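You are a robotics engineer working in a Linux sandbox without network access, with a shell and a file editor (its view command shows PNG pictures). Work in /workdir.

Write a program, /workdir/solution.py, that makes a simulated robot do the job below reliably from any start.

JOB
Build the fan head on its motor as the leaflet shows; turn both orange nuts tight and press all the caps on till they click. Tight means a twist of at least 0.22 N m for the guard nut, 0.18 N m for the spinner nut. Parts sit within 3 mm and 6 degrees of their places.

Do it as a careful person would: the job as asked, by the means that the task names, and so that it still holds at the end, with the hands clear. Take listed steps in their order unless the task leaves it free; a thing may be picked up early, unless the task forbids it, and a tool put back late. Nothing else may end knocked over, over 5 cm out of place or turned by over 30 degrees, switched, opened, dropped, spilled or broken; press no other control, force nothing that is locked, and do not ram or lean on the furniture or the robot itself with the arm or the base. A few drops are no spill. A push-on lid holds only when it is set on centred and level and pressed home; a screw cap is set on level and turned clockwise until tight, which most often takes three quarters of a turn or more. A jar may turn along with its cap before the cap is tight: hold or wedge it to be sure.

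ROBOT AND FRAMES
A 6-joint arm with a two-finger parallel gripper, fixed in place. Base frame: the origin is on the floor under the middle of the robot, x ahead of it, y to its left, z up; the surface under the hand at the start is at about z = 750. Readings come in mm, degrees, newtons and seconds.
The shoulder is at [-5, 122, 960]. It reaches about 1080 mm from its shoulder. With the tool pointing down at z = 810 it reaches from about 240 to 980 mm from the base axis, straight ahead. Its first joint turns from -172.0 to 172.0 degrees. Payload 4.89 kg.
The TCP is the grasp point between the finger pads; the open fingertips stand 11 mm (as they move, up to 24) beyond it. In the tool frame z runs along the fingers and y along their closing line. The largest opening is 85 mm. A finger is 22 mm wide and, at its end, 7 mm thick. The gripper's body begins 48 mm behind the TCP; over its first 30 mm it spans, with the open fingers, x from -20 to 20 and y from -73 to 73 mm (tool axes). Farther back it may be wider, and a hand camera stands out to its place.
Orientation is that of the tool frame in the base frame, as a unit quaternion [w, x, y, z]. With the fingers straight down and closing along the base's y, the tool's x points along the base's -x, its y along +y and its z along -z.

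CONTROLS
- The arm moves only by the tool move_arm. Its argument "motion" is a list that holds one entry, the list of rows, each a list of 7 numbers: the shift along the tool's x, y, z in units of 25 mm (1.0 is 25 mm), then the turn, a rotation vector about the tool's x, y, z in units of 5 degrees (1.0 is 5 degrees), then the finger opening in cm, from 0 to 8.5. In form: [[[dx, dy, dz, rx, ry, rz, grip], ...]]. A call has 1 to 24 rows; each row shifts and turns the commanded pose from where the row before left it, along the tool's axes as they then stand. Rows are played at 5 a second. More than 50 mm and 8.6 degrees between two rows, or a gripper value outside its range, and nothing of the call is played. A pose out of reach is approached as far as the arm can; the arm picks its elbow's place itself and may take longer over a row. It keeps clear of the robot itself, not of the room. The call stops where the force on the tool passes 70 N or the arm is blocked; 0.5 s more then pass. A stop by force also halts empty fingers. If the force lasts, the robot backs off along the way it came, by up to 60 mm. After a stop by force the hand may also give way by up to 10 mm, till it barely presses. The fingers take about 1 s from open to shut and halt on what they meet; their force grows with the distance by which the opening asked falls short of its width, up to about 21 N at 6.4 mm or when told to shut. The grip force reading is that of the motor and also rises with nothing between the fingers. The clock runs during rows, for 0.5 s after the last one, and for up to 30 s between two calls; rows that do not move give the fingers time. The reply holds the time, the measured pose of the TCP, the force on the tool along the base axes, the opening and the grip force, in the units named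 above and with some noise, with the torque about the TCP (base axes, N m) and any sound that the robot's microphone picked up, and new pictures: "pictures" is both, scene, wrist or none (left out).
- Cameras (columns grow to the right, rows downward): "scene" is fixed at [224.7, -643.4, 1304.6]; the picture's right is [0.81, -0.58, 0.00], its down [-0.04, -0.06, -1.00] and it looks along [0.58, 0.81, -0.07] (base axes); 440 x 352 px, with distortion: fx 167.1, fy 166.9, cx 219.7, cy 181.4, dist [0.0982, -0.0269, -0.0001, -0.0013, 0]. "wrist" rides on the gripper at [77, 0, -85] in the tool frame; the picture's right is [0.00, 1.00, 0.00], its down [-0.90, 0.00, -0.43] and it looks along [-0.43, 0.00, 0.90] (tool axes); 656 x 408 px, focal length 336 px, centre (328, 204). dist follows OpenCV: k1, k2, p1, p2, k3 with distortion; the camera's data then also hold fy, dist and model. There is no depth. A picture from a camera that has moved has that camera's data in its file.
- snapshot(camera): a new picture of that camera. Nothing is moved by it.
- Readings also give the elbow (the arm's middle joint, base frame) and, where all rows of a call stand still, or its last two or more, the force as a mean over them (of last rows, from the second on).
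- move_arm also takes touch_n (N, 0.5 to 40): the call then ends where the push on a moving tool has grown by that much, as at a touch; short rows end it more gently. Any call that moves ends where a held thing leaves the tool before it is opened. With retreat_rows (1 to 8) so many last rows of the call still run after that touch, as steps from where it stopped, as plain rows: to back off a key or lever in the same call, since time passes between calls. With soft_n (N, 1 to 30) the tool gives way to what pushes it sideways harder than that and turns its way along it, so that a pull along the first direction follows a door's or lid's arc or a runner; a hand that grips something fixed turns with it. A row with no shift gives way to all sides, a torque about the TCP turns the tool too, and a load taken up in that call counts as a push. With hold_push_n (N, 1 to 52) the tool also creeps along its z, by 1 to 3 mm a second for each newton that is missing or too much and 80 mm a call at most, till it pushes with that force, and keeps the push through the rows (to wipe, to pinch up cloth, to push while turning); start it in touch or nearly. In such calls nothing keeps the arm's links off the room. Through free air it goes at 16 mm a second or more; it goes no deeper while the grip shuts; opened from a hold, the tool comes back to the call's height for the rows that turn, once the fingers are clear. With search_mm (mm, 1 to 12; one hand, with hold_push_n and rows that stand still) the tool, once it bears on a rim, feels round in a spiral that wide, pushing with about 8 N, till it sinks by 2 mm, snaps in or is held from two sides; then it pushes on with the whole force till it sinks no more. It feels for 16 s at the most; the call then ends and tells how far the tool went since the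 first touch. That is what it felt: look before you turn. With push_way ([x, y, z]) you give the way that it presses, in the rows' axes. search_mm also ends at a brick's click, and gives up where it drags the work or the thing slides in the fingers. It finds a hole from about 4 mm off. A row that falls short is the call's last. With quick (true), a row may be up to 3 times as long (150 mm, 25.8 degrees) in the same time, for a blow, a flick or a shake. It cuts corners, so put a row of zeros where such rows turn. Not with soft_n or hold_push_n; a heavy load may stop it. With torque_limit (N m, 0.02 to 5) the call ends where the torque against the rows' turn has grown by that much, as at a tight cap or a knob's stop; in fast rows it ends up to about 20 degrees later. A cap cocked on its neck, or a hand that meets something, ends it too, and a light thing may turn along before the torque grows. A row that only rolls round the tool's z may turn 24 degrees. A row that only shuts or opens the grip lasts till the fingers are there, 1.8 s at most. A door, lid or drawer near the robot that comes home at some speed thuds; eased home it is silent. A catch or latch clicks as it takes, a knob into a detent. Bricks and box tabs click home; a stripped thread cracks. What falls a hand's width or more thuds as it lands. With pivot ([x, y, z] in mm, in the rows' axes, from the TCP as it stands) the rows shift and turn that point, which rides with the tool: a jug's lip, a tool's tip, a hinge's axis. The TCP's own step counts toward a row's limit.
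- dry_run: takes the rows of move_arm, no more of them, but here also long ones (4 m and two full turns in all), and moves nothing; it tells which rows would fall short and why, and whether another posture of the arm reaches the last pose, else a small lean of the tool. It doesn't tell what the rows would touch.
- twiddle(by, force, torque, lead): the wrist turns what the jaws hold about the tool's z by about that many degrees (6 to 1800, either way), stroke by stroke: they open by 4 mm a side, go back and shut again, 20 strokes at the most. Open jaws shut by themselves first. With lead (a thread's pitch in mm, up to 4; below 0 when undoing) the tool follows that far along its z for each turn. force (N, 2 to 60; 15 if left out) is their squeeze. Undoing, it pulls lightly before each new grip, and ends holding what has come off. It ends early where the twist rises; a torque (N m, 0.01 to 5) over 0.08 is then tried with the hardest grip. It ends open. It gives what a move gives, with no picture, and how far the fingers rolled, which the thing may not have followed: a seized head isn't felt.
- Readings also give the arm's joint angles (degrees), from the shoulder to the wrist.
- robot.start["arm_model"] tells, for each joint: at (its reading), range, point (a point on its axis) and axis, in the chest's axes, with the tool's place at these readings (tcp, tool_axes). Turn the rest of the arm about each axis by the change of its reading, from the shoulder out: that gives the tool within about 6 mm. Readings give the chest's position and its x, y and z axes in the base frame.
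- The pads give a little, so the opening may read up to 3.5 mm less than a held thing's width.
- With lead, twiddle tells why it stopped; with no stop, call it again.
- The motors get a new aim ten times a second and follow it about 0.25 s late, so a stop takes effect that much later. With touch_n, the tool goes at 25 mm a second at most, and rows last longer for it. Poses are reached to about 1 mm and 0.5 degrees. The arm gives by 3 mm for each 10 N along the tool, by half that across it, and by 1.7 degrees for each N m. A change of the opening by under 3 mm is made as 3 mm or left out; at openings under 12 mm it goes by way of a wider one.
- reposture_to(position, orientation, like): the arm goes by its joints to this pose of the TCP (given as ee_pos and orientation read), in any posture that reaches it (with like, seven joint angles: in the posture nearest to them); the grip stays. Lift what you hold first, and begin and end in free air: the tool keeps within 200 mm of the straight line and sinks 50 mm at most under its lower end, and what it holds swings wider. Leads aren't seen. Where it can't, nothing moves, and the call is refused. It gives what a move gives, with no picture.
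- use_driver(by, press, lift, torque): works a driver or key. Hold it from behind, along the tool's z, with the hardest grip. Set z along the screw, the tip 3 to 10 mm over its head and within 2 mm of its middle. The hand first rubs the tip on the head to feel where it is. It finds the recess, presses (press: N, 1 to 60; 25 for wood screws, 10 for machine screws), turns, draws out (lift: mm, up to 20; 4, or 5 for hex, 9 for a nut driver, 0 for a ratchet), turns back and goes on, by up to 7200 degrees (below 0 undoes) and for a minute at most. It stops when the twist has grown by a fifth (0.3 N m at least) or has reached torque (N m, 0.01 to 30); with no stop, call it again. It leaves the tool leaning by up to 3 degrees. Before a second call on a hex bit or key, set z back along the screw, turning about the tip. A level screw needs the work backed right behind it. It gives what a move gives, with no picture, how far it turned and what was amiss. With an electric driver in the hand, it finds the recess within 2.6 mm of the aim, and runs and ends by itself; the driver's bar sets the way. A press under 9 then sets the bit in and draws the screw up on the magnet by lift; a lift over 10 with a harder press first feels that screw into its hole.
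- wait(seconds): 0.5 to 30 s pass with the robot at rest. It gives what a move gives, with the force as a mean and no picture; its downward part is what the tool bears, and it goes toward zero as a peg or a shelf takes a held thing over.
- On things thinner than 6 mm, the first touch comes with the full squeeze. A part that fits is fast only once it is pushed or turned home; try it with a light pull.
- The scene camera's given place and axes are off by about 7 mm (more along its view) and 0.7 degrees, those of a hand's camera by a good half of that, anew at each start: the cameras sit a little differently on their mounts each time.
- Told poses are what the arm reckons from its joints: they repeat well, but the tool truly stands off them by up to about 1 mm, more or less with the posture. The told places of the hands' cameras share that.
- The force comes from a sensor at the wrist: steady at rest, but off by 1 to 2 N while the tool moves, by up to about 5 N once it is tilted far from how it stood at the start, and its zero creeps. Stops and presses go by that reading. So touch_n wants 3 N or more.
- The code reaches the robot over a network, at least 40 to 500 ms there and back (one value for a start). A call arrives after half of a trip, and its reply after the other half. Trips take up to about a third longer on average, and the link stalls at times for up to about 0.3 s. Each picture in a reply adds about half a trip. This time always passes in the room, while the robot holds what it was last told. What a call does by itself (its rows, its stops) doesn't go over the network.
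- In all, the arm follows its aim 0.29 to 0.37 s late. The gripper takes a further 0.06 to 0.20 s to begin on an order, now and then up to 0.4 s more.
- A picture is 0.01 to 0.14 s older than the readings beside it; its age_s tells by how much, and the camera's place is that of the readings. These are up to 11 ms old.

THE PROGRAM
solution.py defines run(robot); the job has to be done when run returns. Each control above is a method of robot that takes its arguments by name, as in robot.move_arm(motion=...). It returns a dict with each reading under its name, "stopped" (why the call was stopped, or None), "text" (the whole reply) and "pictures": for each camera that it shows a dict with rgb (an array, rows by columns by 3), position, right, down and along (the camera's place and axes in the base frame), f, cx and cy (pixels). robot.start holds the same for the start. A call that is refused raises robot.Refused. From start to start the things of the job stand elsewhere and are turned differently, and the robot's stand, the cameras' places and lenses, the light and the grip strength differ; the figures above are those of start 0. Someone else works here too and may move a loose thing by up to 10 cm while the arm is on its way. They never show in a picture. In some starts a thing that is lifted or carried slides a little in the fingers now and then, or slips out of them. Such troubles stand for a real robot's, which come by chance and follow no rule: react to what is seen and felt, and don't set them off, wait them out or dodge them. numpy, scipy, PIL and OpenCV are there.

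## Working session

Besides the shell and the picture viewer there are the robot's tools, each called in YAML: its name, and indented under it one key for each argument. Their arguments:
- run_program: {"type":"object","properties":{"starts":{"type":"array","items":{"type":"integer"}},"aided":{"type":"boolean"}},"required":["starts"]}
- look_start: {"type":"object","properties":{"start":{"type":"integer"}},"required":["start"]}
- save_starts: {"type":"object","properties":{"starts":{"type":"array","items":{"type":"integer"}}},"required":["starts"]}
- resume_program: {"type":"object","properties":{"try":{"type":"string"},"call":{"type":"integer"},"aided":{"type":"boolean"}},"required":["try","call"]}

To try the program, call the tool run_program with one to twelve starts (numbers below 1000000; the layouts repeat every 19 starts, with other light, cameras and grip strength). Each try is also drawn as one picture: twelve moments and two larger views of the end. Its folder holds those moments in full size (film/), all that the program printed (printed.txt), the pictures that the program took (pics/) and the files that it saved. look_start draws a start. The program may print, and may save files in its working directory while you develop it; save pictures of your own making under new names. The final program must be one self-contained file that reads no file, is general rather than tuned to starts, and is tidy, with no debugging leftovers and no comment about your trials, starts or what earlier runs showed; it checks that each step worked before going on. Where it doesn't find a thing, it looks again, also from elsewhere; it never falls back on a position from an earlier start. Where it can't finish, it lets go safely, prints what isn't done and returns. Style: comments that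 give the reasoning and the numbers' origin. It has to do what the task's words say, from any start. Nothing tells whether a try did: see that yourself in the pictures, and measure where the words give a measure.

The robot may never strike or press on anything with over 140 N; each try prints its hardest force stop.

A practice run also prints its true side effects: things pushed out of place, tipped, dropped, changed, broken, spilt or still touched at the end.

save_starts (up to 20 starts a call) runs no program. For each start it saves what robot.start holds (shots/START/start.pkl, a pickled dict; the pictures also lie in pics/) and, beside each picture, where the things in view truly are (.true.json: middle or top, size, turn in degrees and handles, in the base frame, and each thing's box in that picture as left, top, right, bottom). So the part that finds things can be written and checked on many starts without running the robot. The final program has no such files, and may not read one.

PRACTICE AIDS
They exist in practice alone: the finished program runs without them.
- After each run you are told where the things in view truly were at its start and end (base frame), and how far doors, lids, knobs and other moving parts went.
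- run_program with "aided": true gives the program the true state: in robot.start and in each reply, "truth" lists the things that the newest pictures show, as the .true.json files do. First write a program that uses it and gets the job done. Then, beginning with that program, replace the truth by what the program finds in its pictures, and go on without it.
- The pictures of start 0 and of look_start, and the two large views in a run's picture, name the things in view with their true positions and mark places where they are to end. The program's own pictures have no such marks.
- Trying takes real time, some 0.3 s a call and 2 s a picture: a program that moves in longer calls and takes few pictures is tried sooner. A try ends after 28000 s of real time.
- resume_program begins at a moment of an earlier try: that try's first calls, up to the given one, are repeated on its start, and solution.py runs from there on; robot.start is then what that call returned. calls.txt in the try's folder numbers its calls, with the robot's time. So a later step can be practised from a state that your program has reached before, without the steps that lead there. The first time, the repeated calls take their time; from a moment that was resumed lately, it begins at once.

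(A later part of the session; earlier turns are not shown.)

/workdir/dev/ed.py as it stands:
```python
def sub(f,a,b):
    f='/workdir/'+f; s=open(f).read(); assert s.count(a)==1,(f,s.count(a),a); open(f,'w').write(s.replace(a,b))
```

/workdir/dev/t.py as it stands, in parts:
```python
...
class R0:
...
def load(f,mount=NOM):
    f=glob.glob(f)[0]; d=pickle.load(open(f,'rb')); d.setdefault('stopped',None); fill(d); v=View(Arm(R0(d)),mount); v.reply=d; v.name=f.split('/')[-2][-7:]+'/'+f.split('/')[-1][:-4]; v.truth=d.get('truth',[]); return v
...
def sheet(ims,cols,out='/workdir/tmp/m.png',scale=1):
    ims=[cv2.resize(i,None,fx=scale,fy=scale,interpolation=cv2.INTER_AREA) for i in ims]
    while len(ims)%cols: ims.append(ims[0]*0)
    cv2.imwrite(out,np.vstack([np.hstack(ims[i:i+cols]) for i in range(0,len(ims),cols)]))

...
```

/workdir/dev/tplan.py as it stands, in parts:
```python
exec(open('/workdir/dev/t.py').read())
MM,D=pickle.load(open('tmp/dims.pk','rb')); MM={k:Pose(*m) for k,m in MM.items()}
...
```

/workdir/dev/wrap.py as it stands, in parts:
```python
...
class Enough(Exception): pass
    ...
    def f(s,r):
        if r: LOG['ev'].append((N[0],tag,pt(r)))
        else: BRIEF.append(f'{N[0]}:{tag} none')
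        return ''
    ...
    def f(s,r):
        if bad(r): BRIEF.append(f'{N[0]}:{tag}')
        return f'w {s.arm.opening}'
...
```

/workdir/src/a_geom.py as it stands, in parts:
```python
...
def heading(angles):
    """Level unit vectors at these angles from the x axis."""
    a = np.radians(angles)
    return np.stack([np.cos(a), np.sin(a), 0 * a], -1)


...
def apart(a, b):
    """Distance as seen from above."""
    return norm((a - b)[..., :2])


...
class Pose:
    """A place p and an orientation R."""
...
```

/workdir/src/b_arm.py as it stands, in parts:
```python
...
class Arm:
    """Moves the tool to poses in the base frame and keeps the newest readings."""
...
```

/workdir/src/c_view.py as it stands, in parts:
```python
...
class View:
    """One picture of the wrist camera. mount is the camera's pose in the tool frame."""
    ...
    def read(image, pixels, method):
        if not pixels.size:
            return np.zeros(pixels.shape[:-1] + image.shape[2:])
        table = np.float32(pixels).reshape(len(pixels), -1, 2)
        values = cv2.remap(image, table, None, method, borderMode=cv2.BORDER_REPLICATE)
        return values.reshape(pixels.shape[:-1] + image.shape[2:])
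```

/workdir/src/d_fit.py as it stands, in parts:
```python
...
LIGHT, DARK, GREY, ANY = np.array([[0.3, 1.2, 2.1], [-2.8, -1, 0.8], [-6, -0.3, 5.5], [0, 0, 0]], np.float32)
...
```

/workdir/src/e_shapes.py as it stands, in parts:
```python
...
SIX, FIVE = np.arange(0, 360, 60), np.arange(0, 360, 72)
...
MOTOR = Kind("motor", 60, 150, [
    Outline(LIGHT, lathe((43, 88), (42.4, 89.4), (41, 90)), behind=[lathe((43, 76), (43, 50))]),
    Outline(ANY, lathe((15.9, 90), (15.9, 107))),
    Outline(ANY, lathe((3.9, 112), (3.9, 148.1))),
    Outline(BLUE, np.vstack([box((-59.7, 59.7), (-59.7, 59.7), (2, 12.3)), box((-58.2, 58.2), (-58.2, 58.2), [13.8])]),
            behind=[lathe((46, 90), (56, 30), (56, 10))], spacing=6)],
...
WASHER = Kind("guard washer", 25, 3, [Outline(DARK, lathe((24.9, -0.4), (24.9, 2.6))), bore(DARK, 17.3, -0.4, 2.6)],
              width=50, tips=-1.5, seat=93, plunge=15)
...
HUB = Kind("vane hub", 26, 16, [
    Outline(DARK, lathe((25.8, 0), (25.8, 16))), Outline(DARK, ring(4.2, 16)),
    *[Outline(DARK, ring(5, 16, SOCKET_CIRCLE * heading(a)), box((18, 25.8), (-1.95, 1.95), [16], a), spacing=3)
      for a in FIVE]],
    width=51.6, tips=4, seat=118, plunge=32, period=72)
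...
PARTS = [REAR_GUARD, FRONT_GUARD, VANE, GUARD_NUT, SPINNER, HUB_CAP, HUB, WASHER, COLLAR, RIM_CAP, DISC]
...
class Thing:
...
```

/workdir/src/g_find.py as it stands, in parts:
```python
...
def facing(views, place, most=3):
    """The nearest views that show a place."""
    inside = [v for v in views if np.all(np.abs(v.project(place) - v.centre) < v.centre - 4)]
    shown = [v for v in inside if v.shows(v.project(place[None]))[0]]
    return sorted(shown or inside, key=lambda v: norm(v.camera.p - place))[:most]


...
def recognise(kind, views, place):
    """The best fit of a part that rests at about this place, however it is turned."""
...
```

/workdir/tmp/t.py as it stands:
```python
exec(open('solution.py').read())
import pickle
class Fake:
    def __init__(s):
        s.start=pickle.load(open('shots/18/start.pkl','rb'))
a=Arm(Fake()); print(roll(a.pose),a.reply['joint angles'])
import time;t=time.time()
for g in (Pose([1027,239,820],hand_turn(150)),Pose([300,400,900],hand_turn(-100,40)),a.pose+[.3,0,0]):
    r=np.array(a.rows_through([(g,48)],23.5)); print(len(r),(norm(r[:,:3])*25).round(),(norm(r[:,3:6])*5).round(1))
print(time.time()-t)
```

run_program:
  starts: [0,5]
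  aided: true

```text
start 0: the program ran to its end; ended at 310 s after 79 calls; force stops 0; side effects: none; picture: runs/015_start0/film.png
truly, at the start (base frame, mm): rear guard middle [444.0, 610.0, 784.0], turned -15.0 degrees; guard washer middle [608.0, 552.0, 768.0], turned -45.0 degrees; drive collar middle [499.0, 442.0, 769.0], turned -45.0 degrees; vane hub middle [827.0, 332.0, 766.0], turned -45.0 degrees; fan vane middle [454.0, 376.0, 775.0], turned 45.0 degrees; fan vane middle [504.0, 327.0, 775.0], turned 45.0 degrees; fan vane middle [553.0, 277.0, 775.0], turned 45.0 degrees; fan vane middle [603.0, 228.0, 775.0], turned 45.0 degrees; fan vane middle [652.0, 178.0, 775.0], turned 45.0 degrees; clamp disc middle [771.0, 276.0, 769.0], turned -45.0 degrees; front guard middle [885.0, 168.0, 786.0], turned -15.0 degrees; guard nut middle [548.0, 491.0, 765.0], turned -45.0 degrees; spinner nut middle [719.0, 224.0, 769.0], turned -45.0 degrees; rim cap middle [637.0, 101.0, 757.0], turned 23.0 degrees; rim cap middle [707.0, 69.0, 765.0], turned -77.0 degrees; rim cap middle [765.0, 65.0, 765.0], turned -45.0 degrees
truly, at the end (base frame, mm): rear guard middle [668.0, 392.0, 874.0], turned -45.0 degrees; vane hub middle [827.0, 332.0, 766.0], turned -45.0 degrees; fan vane middle [454.0, 376.0, 775.0], turned 45.0 degrees; fan vane middle [504.0, 327.0, 775.0], turned 45.0 degrees; fan vane middle [553.0, 277.0, 775.0], turned 45.0 degrees; fan vane middle [603.0, 228.0, 775.0], turned 45.0 degrees; fan vane middle [652.0, 178.0, 775.0], turned 45.0 degrees; clamp disc middle [771.0, 276.0, 769.0], turned -45.0 degrees; front guard middle [885.0, 168.0, 786.0], turned -15.0 degrees; guard nut middle [548.0, 491.0, 765.0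], turned -45.0 degrees; spinner nut middle [719.0, 224.0, 769.0], turned -45.0 degrees; rim cap middle [637.0, 101.0, 757.0], turned 23.0 degrees; rim cap middle [707.0, 69.0, 765.0], turned -77.0 degrees; rim cap middle [765.0, 65.0, 765.0], turned -45.0 degrees; hub cap middle [810.0, 18.0, 769.0], turned -45.0 degrees; blue work shorts middle [1234.0, 96.0, 779.0], its own corners (two of the hem, then the upper outer ends) [[1242.0, 39.0, 751.0], [1303.0, 115.0, 751.0], [1311.0, 115.0, 785.0], [1296.0, 35.0, 751.0]], the middle of its top edge [1289.0, 166.0, 805.0], 24% lying open
  <rim cap [ 183.9 -227.    -8. ] yaw 0.0 tilt 0.0 q 0.68 err [ 273.8 -328.8   -9.1] tilt 0>
            <rim cap [-242.6 -188.8    0. ] yaw 0.0 tilt 0.0 q 0.63 err [-0.5  0.1 -1.1] tilt 0>
            <clamp disc [154.9  -8.6   9. ] yaw 0.0 tilt 0.0 q 0.47 err [-0.1  1.1 -0.6] tilt 0>
  74    277   choose guard washer => None 
  78    299   survey 11 => None 
            <front guard [310.6  -4.2   0. ] yaw 44.9 tilt 0.0 q 0.81 err [-1.   1.9 -3.6] tilt 0 dyaw -0.1>
            <vane [ 138.8 -194.5   27.3] yaw 43.4 tilt 9.7 q 0.80 err [-0.7  1.3 -1.3] tilt 11 dyaw -1.6>
            <vane [  -1.  -194.8   27.9] yaw 43.7 tilt 9.7 q 0.75 err [-0.8  1.2 -0.7] tilt 11 dyaw -1.3>
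            <vane [ -71.2 -195.1   28.1] yaw 42.7 tilt 8.7 q 0.72 err [-1.1  0.4  0.1] tilt 11 dyaw -2.3>
            <vane [ 113.1 -144.8   26.7] yaw 140.2 tilt 10.2 q 0.41 err [17.4  3.  -2.2] tilt 11 dyaw 95.2>
            <vane [ -99.5 -151.9   31.1] yaw 139.6 tilt 31.0 q 0.36 err [14.4  0.7 -3. ] tilt 11 dyaw 94.6>
            <guard nut [-155.1  -16.    -0. ] yaw 0.0 tilt 0.0 q 0.66 err [-1.3  0.3 -1.1] tilt 0>
            <spinner nut [154.3 -82.8  -0. ] yaw 0.0 tilt 0.0 q 0.77 err [-1.   1.  -1.1] tilt 0>
            <hub cap [ 363.9 -164.3    6. ] yaw 0.0 tilt 0.0 q 0.64 err [-1.7  1.1 -0.8] tilt 0>
            <vane hub [154.7  69.7  -0. ] yaw 27.0 tilt 0.0 q 0.76 err [-0.8  0.5 -1.1] tilt 0 dyaw 0.0>
            <drive collar [-155.2  -85.3    8. ] yaw 0.0 tilt 0.0 q 0.73>
            <rim cap [ 299.1 -162.6    0. ] yaw 0.0 tilt 0.0 q 0.77 err [-1.2  1.2 -1.1] tilt 0>
            <rim cap [ 255.  -200.7    0. ] yaw 0.0 tilt 0.0 q 0.74 err [-1.3  1.5 -1.1] tilt 0>
            <rim cap [-349.5 -228.    -8. ] yaw 0.0 tilt 0.0 q 0.74 err [-377.7  378.2   -1.1] tilt 0>
            <rim cap [-243.3 -190.     0. ] yaw 0.0 tilt 0.0 q 0.68 err [-275.8  329.8    6.9] tilt 0>
            <rim cap [ 183.5 -228.    -8. ] yaw 0.0 tilt 0.0 q 0.67 err [-1.2  0.8 -1.1] tilt 0>
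            <rim cap [-264.5 -228.8   -1. ] yaw -45.0 tilt 90.0 q 0.66 err [-312.5  313.4   -1.1] tilt 0>
            <clamp disc [154.4 -10.    9. ] yaw 0.0 tilt 0.0 q 0.76 err [-1.5  0.4 -0.6] tilt 0>
Stopped: no guard washer could be found and picked up. Not done: guard washer, guard nut, drive collar, vane hub, vanes, clamp disc, spinner nut, front guard, rim caps, hub cap.




























































built 1 clicks 0 cpu 117 ['26:inspect none', '32:inspect none', '42:inspect none']

start 5: the program ran to its end; ended at 197 s after 57 calls; force stops 0; side effects: none; picture: runs/015_start5/film.png
truly, at the start (base frame, mm): rear guard middle [515.0, 751.0, 784.0], turned -15.0 degrees; vane hub middle [898.0, 474.0, 766.0], turned -45.0 degrees; fan vane middle [525.0, 518.0, 775.0], turned 45.0 degrees; fan vane middle [574.0, 468.0, 775.0], turned 45.0 degrees; fan vane middle [624.0, 419.0, 775.0], turned 45.0 degrees; fan vane middle [673.0, 369.0, 775.0], turned 45.0 degrees; fan vane middle [723.0, 320.0, 775.0], turned 45.0 degrees; clamp disc middle [841.0, 417.0, 769.0], turned -45.0 degrees; front guard middle [956.0, 310.0, 786.0], turned -15.0 degrees; guard nut middle [619.0, 633.0, 765.0], turned -45.0 degrees; spinner nut middle [793.0, 461.0, 769.0], turned -51.0 degrees; rim cap middle [433.0, 500.0, 757.0], turned -55.0 degrees; rim cap middle [355.0, 603.0, 757.0], turned 1.0 degrees; rim cap middle [415.0, 581.0, 765.0], turned 1.0 degrees; hub cap middle [880.0, 159.0, 769.0], turned -45.0 degrees
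truly, at the end (base frame, mm): rear guard middle [738.0, 534.0, 874.0], turned -45.0 degrees; guard washer middle [739.0, 533.0, 852.0], turned -45.0 degrees; drive collar middle [569.0, 583.0, 769.0], turned -45.0 degrees; vane hub middle [898.0, 474.0, 766.0], turned -45.0 degrees; fan vane middle [524.0, 519.0, 773.0], turned 45.0 degrees; fan vane middle [573.0, 469.0, 773.0], turned 45.0 degrees; fan vane middle [622.0, 420.0, 773.0], turned 45.0 degrees; fan vane middle [672.0, 370.0, 773.0], turned 45.0 degrees; fan vane middle [722.0, 321.0, 773.0], turned 45.0 degrees; clamp disc middle [841.0, 417.0, 769.0], turned -45.0 degrees; front guard middle [956.0, 310.0, 786.0], turned -15.0 degrees; guard nut middle [619.0, 633.0, 765.0], turned -45.0 degrees; spinner nut middle [803.0, 314.0, 769.0], turned -62.0 degrees; hub cap middle [880.0, 159.0, 769.0], turned -45.0 degrees; motor housing middle [739.0, 534.0, 833.0], turned -45.0 degrees; fan head tray middle [707.0, 502.0, 764.0], turned -45.0 degrees
   31.9] yaw 45.3 tilt 31.0 q 0.80 err [-0.   0.8  0.2] tilt 31 dyaw 0.3>
            <vane [ 135.3 -191.6   31.8] yaw 44.1 tilt 30.0 q 0.80 err [-0.2  0.4 -0. ] tilt 29 dyaw -0.9>
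            <vane [-143.6 -191.8   31.8] yaw 45.5 tilt 30.3 q 0.79 err [ 0.7 -0.3  0.2] tilt 30 dyaw 0.5>
            <guard nut [-154.7  -14.    -0. ] yaw 0.0 tilt 0.0 q 0.80 err [ 0.4 -0.2  0.1] tilt 0>
            <spinner nut [ 200.4 -109.8    0. ] yaw 0.0 tilt 0.0 q 0.79 err [0.4 0.4 0.1] tilt 0>
            <hub cap [ 363.8 -165.1    6. ] yaw 0.0 tilt 0.0 q 0.71 err [-0.   0.9  0.4] tilt 0>
            <vane hub [155.   71.2   0. ] yaw 27.4 tilt 0.0 q 0.76 err [0.9 0.7 0.1] tilt 0 dyaw 0.4>
            <guard washer [-154.7   70.6    9. ] yaw 0.0 tilt 0.0 q 0.62>
            <drive collar [-155.1  -84.5    8. ] yaw 0.0 tilt 0.0 q 0.74>
            <rim cap [-320.5 -220.9   -8. ] yaw 0.0 tilt 0.0 q 0.74 err [-390.1  351.3   -7.9] tilt 0>
            <rim cap [-262.  -194.7   -0. ] yaw 0.0 tilt 0.0 q 0.72 err [-330.2  328.6    0.1] tilt 0>
            <rim cap [ 203.3 -193.8    0. ] yaw 0.0 tilt 0.0 q 0.70 err [0.1 0.8 0.2] tilt 0>
            <rim cap [ 298.8 -163.    -0. ] yaw 0.0 tilt 0.0 q 0.70 err [-0.5  1.2  0.1] tilt 0>
            <rim cap [-197.  -244.2   -1. ] yaw 0.0 tilt 90.0 q 0.66 err [-312.4  249.5   -7.9] tilt 0>
            <rim cap [ 250.9 -201.3   -0. ] yaw 0.0 tilt 0.0 q 0.63 err [-0.5  0.9  0.1] tilt 0>
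            <clamp disc [154.3  -8.4   9. ] yaw 0.0 tilt 0.0 q 0.48 err [1.3 1.7 0.6] tilt 0>
  47    157   choose guard washer => plan cost 4.1 held [ 0.1  0.  19.9] w 62 ([-152.2   68.1   28.6] yaw -90 lean 10) -> ([  2.5  -2.5 112.6] yaw -90 lean 10) 
  49    173   inspect <guard washer [-154.7   70.6    9. ] yaw 0.0 tilt 0.0 q 0.62 err [ 0.1 -0.2  0.6] tilt 0> => <guard washer [-155.1   70.4    9. ] yaw 0.0 tilt 0.0 q 0.44 err [-0.4 -0.1  0.6] tilt 0> 
  52    181   grasp plan cost 4.1 held [-0.3  0.7 20.1] w 62 ([-153.3   67.6   28.8] yaw -90 lean 10) -> ([  1.8  -2.8 112.8] yaw -90 lean 10) => True w 48.4
  53    187   check_hold  => None moved [ 0.2 -0.5 -0.8] turned [ 0.3 -3.2  0. ] err [0.5 0.6 0.4] tilt 4
  55    192   lower 15 => 0.12 w 48.4
  56    194   put_on => None 
  57    197   check_seat guard washer => <guard washer [ 0.1 -0.3 92.6] yaw -44.9 tilt 0.6 q 0.68 err [-0.3  0.3  0.2] tilt 0> 
  57    197 INSTALL guard nut 3 cpu 25
enough




























































built 2 clicks 0 cpu 25 ['43:grasp failed']
```

```bash
cd /workdir; sed -i "s/print('\\\\n'\*60+/print(' '*2600+/" dev/wrap.py; grep -n "2600" dev/wrap.py | cut -c1-60; for s in 0 5; do grep -v "^            <" runs/015_start$s/printed.txt | grep -v "^$" | cut -c1-250 | head -42; done; grep washer runs/015_start0/printed.txt | grep "^            <"
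```

```text
89:    print(' '*2600+'built',len(b.built)-1,'clicks',JOB[0]
   7     19        [667.3 393.  172.7] F [-0.2, -0.1, 0.9] w 0.0 stopped in row 13: the force on the tool changed by as much as was asked; the commanded pose now lies on the r
   8     21   measure_motor => None [667.6 392.8 756.9] yaw -45.06 q 0.62 mount [ 74.    0.1 -84.1]
  12     32   survey => None 
  12     32 INSTALL rear guard 1 cpu 12
  12     32   choose rear guard => plan cost 0.2 held [  0.  108.7  51.3] w 33.5 ([-218.3  -59.1   51.4] yaw 15 lean 0) -> ([ 54.3 -94.1 141.3] yaw -15 lean 0) 
  14     47   inspect <rear guard [-312.2   -4.4    0.1] yaw 44.8 tilt 0.0 q 0.81 err [-0.1  0.6 -1. ] tilt 0 dyaw -0.2> => <rear guard [-311.3   -5.2    0.1] yaw 44.9 tilt 0.2 q 0.80 err [ 0.  -0.6 -0.9] tilt 0 dyaw -0.1> 
  17     52   grasp plan cost 0.2 held [ -0.2 108.9  51.5] w 33.5 ([-217.4  -60.1   51.9] yaw 15 lean 0) -> ([ 54.  -94.2 142. ] yaw -15 lean 0) => True w 21.5
  19     61   check_hold  => None moved [-0.1 -0.8  2.3] turned [ 0.7 -0.3  0.1] err [-0.4  0.4 -1.8] tilt 0 dyaw 0.1
  21     66   lower 18 => -1.01 w 21.5
  22     67   put_on => None 
  24     72   check_seat rear guard => <rear guard [ 0.5 -0.4 90.1] yaw -44.9 tilt 0.1 q 0.53 err [-0.4  0.2 -1. ] tilt 0 dyaw 0.1> 
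  24     72 INSTALL guard washer 2 cpu 13
  24     72   choose guard washer => plan cost 1.2 held [ 0.   0.  18.7] w 62 ([-154.7   70.4   27.7] yaw -45 lean 0) -> ([  0.    0.  111.7] yaw -60 lean 0) 
  26     77   inspect <guard washer [-154.7   70.4    9. ] yaw 0.0 tilt 0.0 q 0.62 err [ 0.1  0.  -0.6] tilt 0> => None 
  30     88   survey 0 => None 
  30     88   choose guard washer => plan cost 1.8 held [ 0.   0.  18.7] w 62 ([-155.7   68.3   27.7] yaw -45 lean 0) -> ([  0.    0.  111.7] yaw -60 lean 0) 
  32    102   inspect <guard washer [-155.7   68.3    9. ] yaw 0.0 tilt 0.0 q 0.51 err [-2.1 -0.8 -0.6] tilt 0> => None 
  36    112   survey 1 => None 
  36    112   choose guard washer => None 
  40    127   survey 2 => None 
  40    127   choose guard washer => plan cost 1.3 held [ 0.   0.  18.7] w 62 ([-155.4   69.4   27.7] yaw -45 lean 0) -> ([  0.    0.  111.7] yaw -60 lean 0) 
  42    140   inspect <guard washer [-155.4   69.4    9. ] yaw 0.0 tilt 0.0 q 0.41 err [-1.1 -0.3 -0.6] tilt 0> => None 
  46    152   survey 3 => None 
  46    152   choose guard washer => None 
  50    168   survey 4 => None 
  50    168   choose guard washer => None 
  54    188   survey 5 => None 
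  54    188   choose guard washer => None 
  58    205   survey 6 => None 
  58    205   choose guard washer => None 
  62    225   survey 7 => None 
  62    225   choose guard washer => None 
  66    241   survey 8 => None 
  66    241   choose guard washer => None 
  70    260   survey 9 => None 
  70    260   choose guard washer => None 
  74    277   survey 10 => None 
  74    277   choose guard washer => None 
  78    299   survey 11 => None 
Stopped: no guard washer could be found and picked up. Not done: guard washer, guard nut, drive collar, vane hub, vanes, clamp disc, spinner nut, front guard, rim caps, hub cap.
built 1 clicks 0 cpu 117 ['26:inspect none', '32:inspect none', '42:inspect none']
  10     36        [738.6 533.  173.9] F [-0.2, -0.1, 1.2] w 0.0 stopped in row 12: the force on the tool changed by as much as was asked; the commanded pose now lies on the r
  11     38   measure_motor => None [738.8 533.6 758.1] yaw -44.89 q 0.60 mount [ 71.1  -0.9 -76.3]
  15     51   survey => None 
  15     51   choose spinner nut => plan cost 0.1 held [ 0.   0.  25.8] w 41.6 ([ 90.2 -12.5  25.8] yaw 90 lean 0) -> ([ 200.  -110.    25.8] yaw 75 lean 0) 
  17     69   inspect <spinner nut [ 90.2 -12.5  -0. ] yaw 0.0 tilt 0.0 q 0.81 err [0.9 0.1 0.1] tilt 0> => <spinner nut [ 89.8 -13.   -0. ] yaw 0.0 tilt 0.0 q 0.76 err [0.3 0.1 0.1] tilt 0> 
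  20     76   grasp plan cost 0.1 held [ 0.2  0.4 25.6] w 41.6 ([ 89.9 -12.7  25.6] yaw 90 lean 0) -> ([ 200.2 -109.7   25.6] yaw 75 lean 0) => True w 29.6
  22     84   check_hold  => None moved [-0.1 -0.2 -0.9] turned [-0.  -0.5 -0. ] err [-0.2 -0.6 -0.9] tilt 0
  24     88   lower 0 => -0.54 w 29.2
  26     91 INSTALL rear guard 1 cpu 15
  26     91   choose rear guard => plan cost 0.4 held [  -0.  -108.7   51.3] w 33.5 ([-312.5 -111.6   51.4] yaw 135 lean 0) -> ([-54.4 -94.1 141.3] yaw 105 lean 0) 
  28     99   inspect <rear guard [-312.2   -2.9    0.1] yaw 44.9 tilt 0.0 q 0.80 err [0.6 0.9 0.3] tilt 0 dyaw -0.1> => <rear guard [-312.2   -4.3    0.4] yaw 45.0 tilt 0.3 q 0.76 err [-0.5 -0.2  0.5] tilt 0 dyaw -0.0> 
  31    106   grasp plan cost 0.4 held [  -0.8 -108.1   51.3] w 33.5 ([-312.1 -113.    50.5] yaw 135 lean 1) -> ([-54.  -94.  140.6] yaw 105 lean 0) => True w 21.6
  33    116   check_hold  => None moved [0.7 0.5 1.3] turned [-0.5 -0.   0.3] err [-0.1 -0.6 -0.3] tilt 1 dyaw -0.2
  35    122   lower 18 => -0.78 w 21.2
  36    123   put_on => None 
  38    129   check_seat rear guard => <rear guard [ 0.   0.8 90.2] yaw -45.5 tilt 0.3 q 0.55 err [-0.6  0.   0.3] tilt 0 dyaw -0.5> 
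  38    129 INSTALL guard washer 2 cpu 16
  38    129   choose guard washer => plan cost 4.2 held [ 0.1  0.  19.9] w 62 ([-152.1   67.9   28.6] yaw -90 lean 10) -> ([  2.5  -2.5 112.6] yaw -90 lean 10) 
  40    137   inspect <guard washer [-154.6   70.4    9. ] yaw 0.0 tilt 0.0 q 0.68 err [ 0.  -0.5  0.6] tilt 0> => <guard washer [-154.8   70.4    9. ] yaw 0.0 tilt 0.0 q 0.42 err [-0.1 -0.3  0.6] tilt 0> 
  41    141        [-152.9   67.7   42.6] F [-0.4, 1.0, 0.2] w 62.4 stopped in row 9: the force on the tool changed by as much as was asked; the commanded pose now lies on the ro
  43    144   grasp plan cost 4.2 held [ 0.1  0.  19.9] w 62 ([-152.3   67.9   28.6] yaw -90 lean 10) -> ([  2.5  -2.5 112.6] yaw -90 lean 10) => False w 62.4
  47    157   survey 0 => None 
  47    157   choose guard washer => plan cost 4.1 held [ 0.1  0.  19.9] w 62 ([-152.2   68.1   28.6] yaw -90 lean 10) -> ([  2.5  -2.5 112.6] yaw -90 lean 10) 
  49    173   inspect <guard washer [-154.7   70.6    9. ] yaw 0.0 tilt 0.0 q 0.62 err [ 0.1 -0.2  0.6] tilt 0> => <guard washer [-155.1   70.4    9. ] yaw 0.0 tilt 0.0 q 0.44 err [-0.4 -0.1  0.6] tilt 0> 
  52    181   grasp plan cost 4.1 held [-0.3  0.7 20.1] w 62 ([-153.3   67.6   28.8] yaw -90 lean 10) -> ([  1.8  -2.8 112.8] yaw -90 lean 10) => True w 48.4
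  53    187   check_hold  => None moved [ 0.2 -0.5 -0.8] turned [ 0.3 -3.2  0. ] err [0.5 0.6 0.4] tilt 4
  55    192   lower 15 => 0.12 w 48.4
  56    194   put_on => None 
  57    197   check_seat guard washer => <guard washer [ 0.1 -0.3 92.6] yaw -44.9 tilt 0.6 q 0.68 err [-0.3  0.3  0.2] tilt 0> 
  57    197 INSTALL guard nut 3 cpu 25
enough
built 2 clicks 0 cpu 25 ['43:grasp failed']
            <guard washer [-154.7   70.4    9. ] yaw 0.0 tilt 0.0 q 0.62 err [ 0.1  0.  -0.6] tilt 0>
            <guard washer [-155.7   68.3    9. ] yaw 0.0 tilt 0.0 q 0.51>
            <guard washer [-155.4   69.4    9. ] yaw 0.0 tilt 0.0 q 0.41 err [-1.1 -0.3 -0.6] tilt 0>
            <guard washer [ 34.6 141.2  -8. ] yaw 0.0 tilt 0.0 q 0.37 err [184.  -84.  -17.6] tilt 0>
            <guard washer [ 34.8 142.9  -8. ] yaw 0.0 tilt 0.0 q 0.34 err [185.3 -83.  -17.6] tilt 0>
            <guard washer [ 33.3 143.1  -8. ] yaw 0.0 tilt 0.0 q 0.36 err [184.4 -81.8 -17.6] tilt 0>
            <guard washer [ 35.5 142.6  -8. ] yaw 0.0 tilt 0.0 q 0.34 err [185.6 -83.7 -17.6] tilt 0>
```

View /workdir/runs/015_start0/film.png

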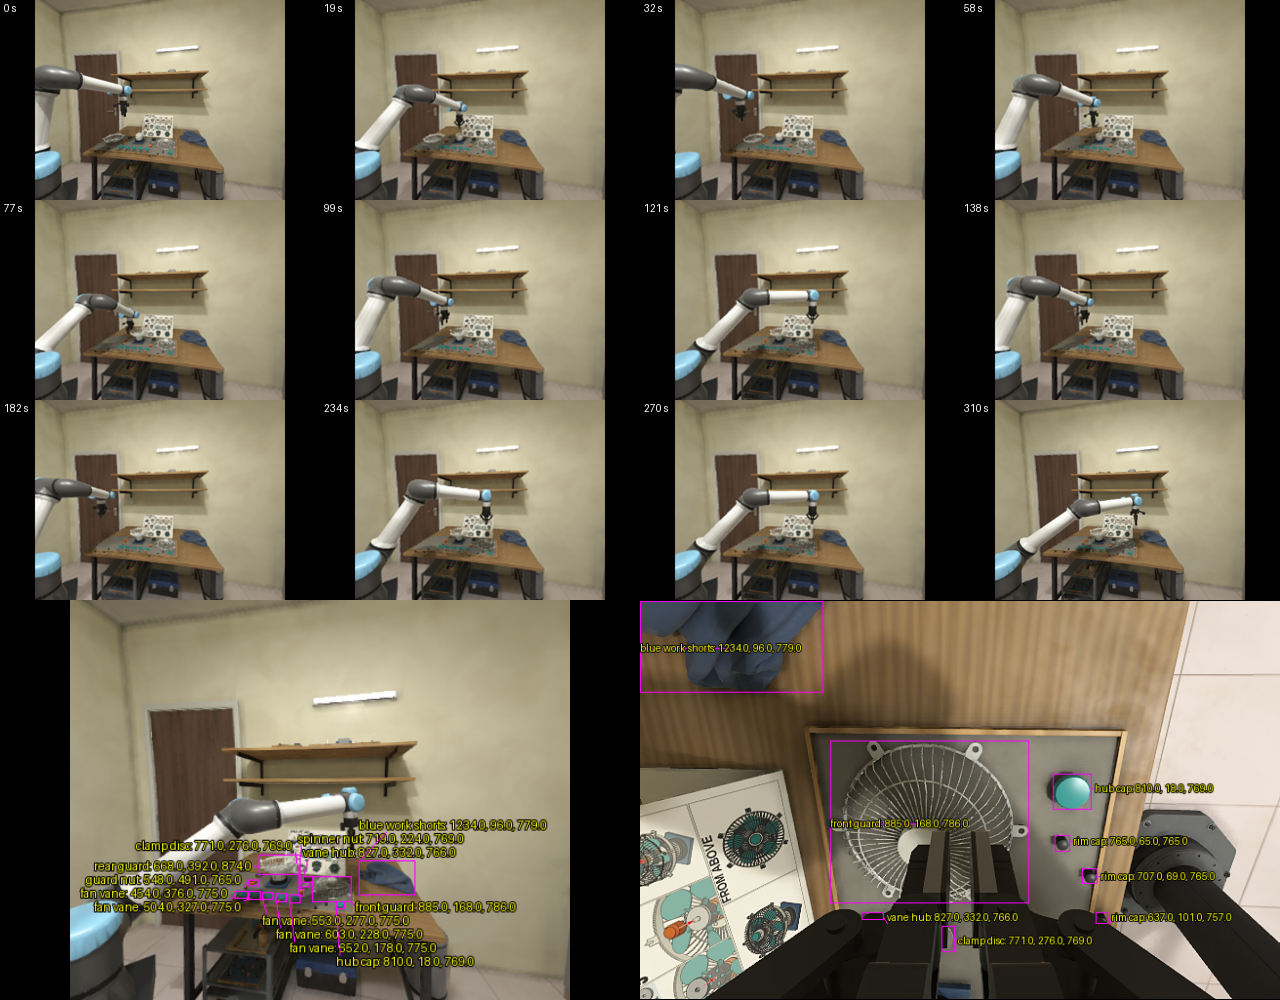

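```bash
cd /workdir && cat >> dev/t.py <<'E'
KINDS={k.name:k for k in PARTS+[MOTOR]}
def up_(p): return Pose(p[0],np.array(p[1]))
def ut(t): return Thing(KINDS[t[0]],up_(t[1]),t[2])
class Run:
    def __init__(s,name):
        s.dir=glob.glob(f'/workdir/runs/{name}')[0]; s.name=s.dir.split('/')[-1]; s.log=pickle.load(open(s.dir+'/log.pk','rb')); s.mount=up_(s.log['mount']); s.tray=up_(s.log['tray'])
        s.pics=[n for n,d in s.log['calls'].items() if 'pictures' in d and os.path.exists(f'{s.dir}/pics/{n:03d}_wrist.png')]
    def reply(s,n):
        d=dict(s.log['calls'][n])
        if 'pictures' in d: d['pictures']={'wrist':dict(d['pictures']['wrist'],rgb=cv2.imread(f'{s.dir}/pics/{n:03d}_wrist.png')[:,:,::-1])}
        return d
    def view(s,n):
        d=s.reply(n); v=View(Arm(R0(d)),s.mount); v.reply=d; v.name=f'{s.name}/{n}'; v.truth=d.get('truth',[]); return v
    def state(s,n):
        st=s.log['states'][max(k for k in s.log['states'] if k<=n)]; return [ut(t) for t in st['loose']],[ut(t) for t in st['built']]
E
cat > dev/show.py <<'E'
exec(open('/workdir/dev/t.py').read())
ims=[]; cols=int(sys.argv[1]); sc=float(sys.argv[2])
for a in sys.argv[3:]:
    if '_' in a: d=glob.glob(f'/workdir/runs/{a}')[0]; continue
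    im=cv2.imread(f'{d}/pics/{int(a):03d}_wrist.png'); im=(255*(im/255.)**.75).astype(np.uint8); cv2.putText(im,d.split('/')[-1]+' '+a,(4,18),0,.6,(0,255,255),2); ims.append(im)
sheet(ims,cols,scale=sc)
E
cat > dev/log.sh <<'E'
#!/bin/bash
grep -v "^            <" /workdir/runs/$1/printed.txt | grep -v "^$" | sed 's/  */ /g; s/the force on the tool changed by as much as was asked.*/TOUCH/; s/the torque grew.*/TORQUE/' | cut -c1-${2:-230}
E
chmod +x dev/log.sh; python dev/show.py 2 .8 015_start0 25 26 015_start5 39 40
```

```text
[ WARN:0@0.328] global loadsave.cpp:275 findDecoder imread_('/workdir/runs/015_start0/pics/025_wrist.png'): can't open/read file: check file path/integrity
Traceback (most recent call last):
  File "/workdir/dev/show.py", line 5, in <module>
    im=cv2.imread(f'{d}/pics/{int(a):03d}_wrist.png'); im=(255*(im/255.)**.75).astype(np.uint8); cv2.putText(im,d.split('/')[-1]+' '+a,(4,18),0,.6,(0,255,255),2); ims.append(im)
                                                                ~~^~~~~
TypeError: unsupported operand type(s) for /: 'NoneType' and 'float'
```

View /workdir/tmp/m.png

```text
The path /workdir/tmp/m.png does not exist. Please provide a valid path.
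```

```bash
cd /workdir && ls runs/015_start0/pics | grep png | tr '\n' ' '; python - <<'E'
import pickle
L=pickle.load(open('/workdir/runs/015_start0/log.pk','rb')); print([n for n,d in L['calls'].items() if 'pictures' in d])
E
ls runs/014_start0/pics | grep png | tr '\n' ' '; ls runs/015_start0
```

```text
000_scene.png 000_wrist.png 001_wrist.png 002_wrist.png 004_wrist.png 005_wrist.png 006_wrist.png 012_wrist.png 014_wrist.png 015_wrist.png 016_wrist.png 018_wrist.png 020_wrist.png 027_wrist.png 032_wrist.png 033_wrist.png 035_wrist.png 036_wrist.png 038_wrist.png 039_wrist.png 041_wrist.png 042_wrist.png 043_wrist.png 045_wrist.png 046_wrist.png 048_wrist.png 049_wrist.png 050_wrist.png 052_wrist.png 054_wrist.png 055_wrist.png 056_wrist.png 058_wrist.png 060_wrist.png 061_wrist.png 063_wrist.png 064_wrist.png 065_wrist.png 066_wrist.png 068_wrist.png 069_wrist.png 070_wrist.png 071_wrist.png 073_wrist.png 074_wrist.png 075_wrist.png 076_wrist.png 078_wrist.png 079_wrist.png 080_wrist.png 081_wrist.png 083_wrist.png 084_wrist.png 085_wrist.png 086_wrist.png 088_wrist.png 089_wrist.png 090_wrist.png 091_wrist.png 093_wrist.png 094_wrist.png 095_wrist.png 096_wrist.png 098_wrist.png 099_wrist.png 100_wrist.png 101_wrist.png 103_wrist.png 104_wrist.png 105_wrist.png [0, 1, 2, 3, 4, 5, 9, 10, 11, 12, 13, 14, 19, 23, 24, 25, 26, 27, 28, 29, 30, 31, 32, 33, 34, 35, 36, 37, 38, 39, 40, 41, 42, 43, 44, 45, 46, 47, 48, 49, 50, 51, 52, 53, 54, 55, 56, 57, 58, 59, 60, 61, 62, 63, 64, 65, 66, 67, 68, 69, 70, 71, 72, 73, 74, 75, 76, 77, 78]
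075_wrist.png 077_wrist.png 079_wrist.png 084_wrist.png 089_wrist.png 091_wrist.png 094_wrist.png 098_wrist.png 103_wrist.png 106_wrist.png 110_wrist.png 113_wrist.png 117_wrist.png 121_wrist.png 124_wrist.png 128_wrist.png 131_wrist.png 140_wrist.png 144_wrist.png 147_wrist.png 151_wrist.png 154_wrist.png 156_wrist.png 159_wrist.png 163_wrist.png 168_wrist.png 171_wrist.png 174_wrist.png 178_wrist.png 183_wrist.png 187_wrist.png 192_wrist.png 194_wrist.png 199_wrist.png 202_wrist.png 206_wrist.png calls.txt
film
film.png
log.pk
pics
printed.txt
solution.py
```

```bash
cd /workdir && python - <<'E'
exec(open('/workdir/dev/ed.py').read())
sub('dev/t.py',"""        s.pics=[n for n,d in s.log['calls'].items() if 'pictures' in d and os.path.exists(f'{s.dir}/pics/{n:03d}_wrist.png')]
""","""        key=lambda j:(*np.round(j['position'],1),*np.round(j['along'],4),j.get('age_s'))
        F={key(json.load(open(f))):f[:-4]+'png' for f in glob.glob(s.dir+'/pics/*_wrist.json')}
        s.pics={n:F[key(d['pictures']['wrist'])] for n,d in s.log['calls'].items() if 'pictures' in d and key(d['pictures']['wrist']) in F}
""")
sub('dev/t.py',"cv2.imread(f'{s.dir}/pics/{n:03d}_wrist.png')","cv2.imread(s.pics[n])")
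E
cat > dev/show.py <<'E'
exec(open('/workdir/dev/t.py').read())
ims=[]; cols=int(sys.argv[1]); sc=float(sys.argv[2])
for a in sys.argv[3:]:
    if '_' in a: r=Run(a); continue
    im=cv2.imread(r.pics[int(a)]); im=(255*(im/255.)**.75).astype(np.uint8); cv2.putText(im,r.name+' '+a,(4,18),0,.6,(0,255,255),2); ims.append(im)
sheet(ims,cols,scale=sc)
E
python dev/show.py 2 .8 015_start0 25 26 015_start5 39 40
```

```text
(no output)
```

View /workdir/tmp/m.png

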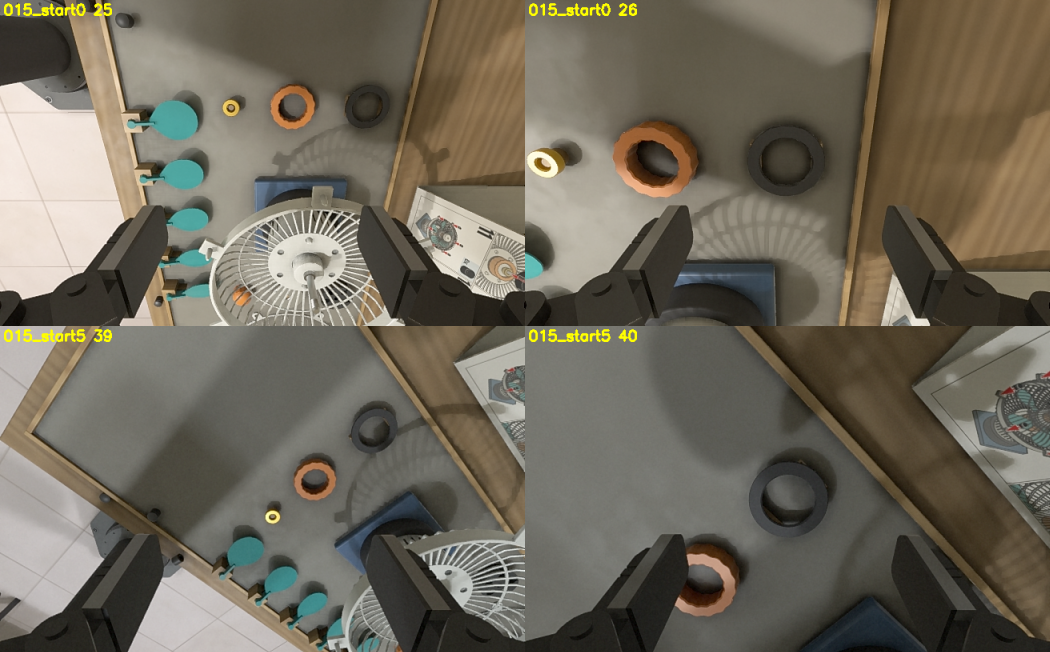

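```bash
cd /workdir && cat > dev/twash.py <<'E'
exec(open('/workdir/dev/t.py').read())
MM,D=pickle.load(open('tmp/dims.pk','rb')); MM={k:Pose(*m) for k,m in MM.items()}
C=[]
for n,cs in (('015_start0',(25,26,31,32)),('015_start5',(39,40))):
    r=Run(n); C+=[(WASHER,r.view(c),r.tray([-155,70.4,9])) for c in cs]
for s in (5,9,16,18):
    K=pickle.load(open(f'runs/011_start{s}/known.pk','rb'))
    for k,nm,z in ((WASHER,'guardwasher',767),(HUB,'vanehub',758)):
        if glob.glob(f'runs/011_start{s}/{nm}*.pkl'): C.append((k,load(f'runs/011_start{s}/{nm}*.pkl',MM[s]),np.array([*[t for t in K if t['name']==k.name][0]['centre'][:2],z])))
for k,v,p in C:
    out=[]
    for tint in (DARK,GREY,DARK+GREY,2*DARK,2*DARK+.6*GREY):
        for o in k.shape[:2 if k is WASHER else 1]: o.tint=tint
        t=recognise(k,[v],p); f=[recognise(k,[v],p+d).quality for d in 55*heading(SIX) if facing([v],p+d)]
        out.append(f'{t.quality:.2f}({apart(t.pose.p,p):.1f}) f{max(f):.2f}')
    print(k.name,v.name,*out,sep=' | ')
E
python dev/twash.py
```

```text
guard washer | 015_start0/25 | 0.48(1.2) f0.12 | 0.61(1.2) f0.10 | 0.60(1.2) f0.10 | 0.50(1.3) f0.15 | 0.53(1.3) f0.14
guard washer | 015_start0/26 | 0.31(1.2) f0.07 | 0.52(1.2) f0.08 | 0.43(1.3) f0.09 | 0.37(1.2) f0.10 | 0.40(1.2) f0.10
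guard washer | 015_start0/31 | 0.45(0.9) f0.11 | 0.61(1.0) f0.10 | 0.60(0.9) f0.11 | 0.48(0.9) f0.14 | 0.52(0.8) f0.13
guard washer | 015_start0/32 | 0.34(0.8) f0.11 | 0.55(0.8) f0.07 | 0.46(0.8) f0.09 | 0.39(0.8) f0.14 | 0.42(0.8) f0.14
guard washer | 015_start5/39 | 0.38(0.4) f0.18 | 0.60(0.8) f0.06 | 0.50(0.4) f0.16 | 0.40(0.4) f0.22 | 0.43(0.4) f0.20
guard washer | 015_start5/40 | 0.44(0.2) f0.13 | 0.59(0.4) f0.07 | 0.56(0.2) f0.12 | 0.47(0.2) f0.17 | 0.50(0.2) f0.17
guard washer | _start5/guardwasher_13 | 0.68(0.4) f0.14 | 0.75(0.4) f0.10 | 0.72(0.4) f0.13 | 0.70(0.4) f0.18 | 0.70(0.4) f0.16
vane hub | _start5/vanehub_10 | 0.69(0.6) f0.13 | 0.72(0.6) f0.10 | 0.72(0.6) f0.11 | 0.70(0.6) f0.16 | 0.71(0.6) f0.16
guard washer | _start9/guardwasher_13 | 0.47(0.9) f0.15 | 0.54(0.8) f0.06 | 0.53(0.9) f0.15 | 0.50(0.9) f0.16 | 0.51(0.9) f0.16
vane hub | _start9/vanehub_11 | 0.64(1.4) f0.12 | 0.60(1.4) f0.09 | 0.66(1.4) f0.11 | 0.66(1.4) f0.12 | 0.66(1.4) f0.12
guard washer | start16/guardwasher_14 | 0.48(0.9) f0.13 | 0.61(0.9) f0.12 | 0.57(0.9) f0.14 | 0.50(0.9) f0.19 | 0.52(0.9) f0.17
vane hub | start16/vanehub_10 | 0.66(0.3) f0.12 | 0.64(0.3) f0.15 | 0.69(0.3) f0.11 | 0.69(0.3) f0.12 | 0.69(0.3) f0.12
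guard washer | start18/guardwasher_13 | 0.63(0.1) f0.12 | 0.69(0.1) f0.07 | 0.67(0.1) f0.12 | 0.64(0.1) f0.14 | 0.65(0.1) f0.14
vane hub | start18/vanehub_10 | 0.66(0.1) f0.14 | 0.72(0.1) f0.12 | 0.70(0.1) f0.14 | 0.67(0.1) f0.15 | 0.68(0.1) f0.14
```

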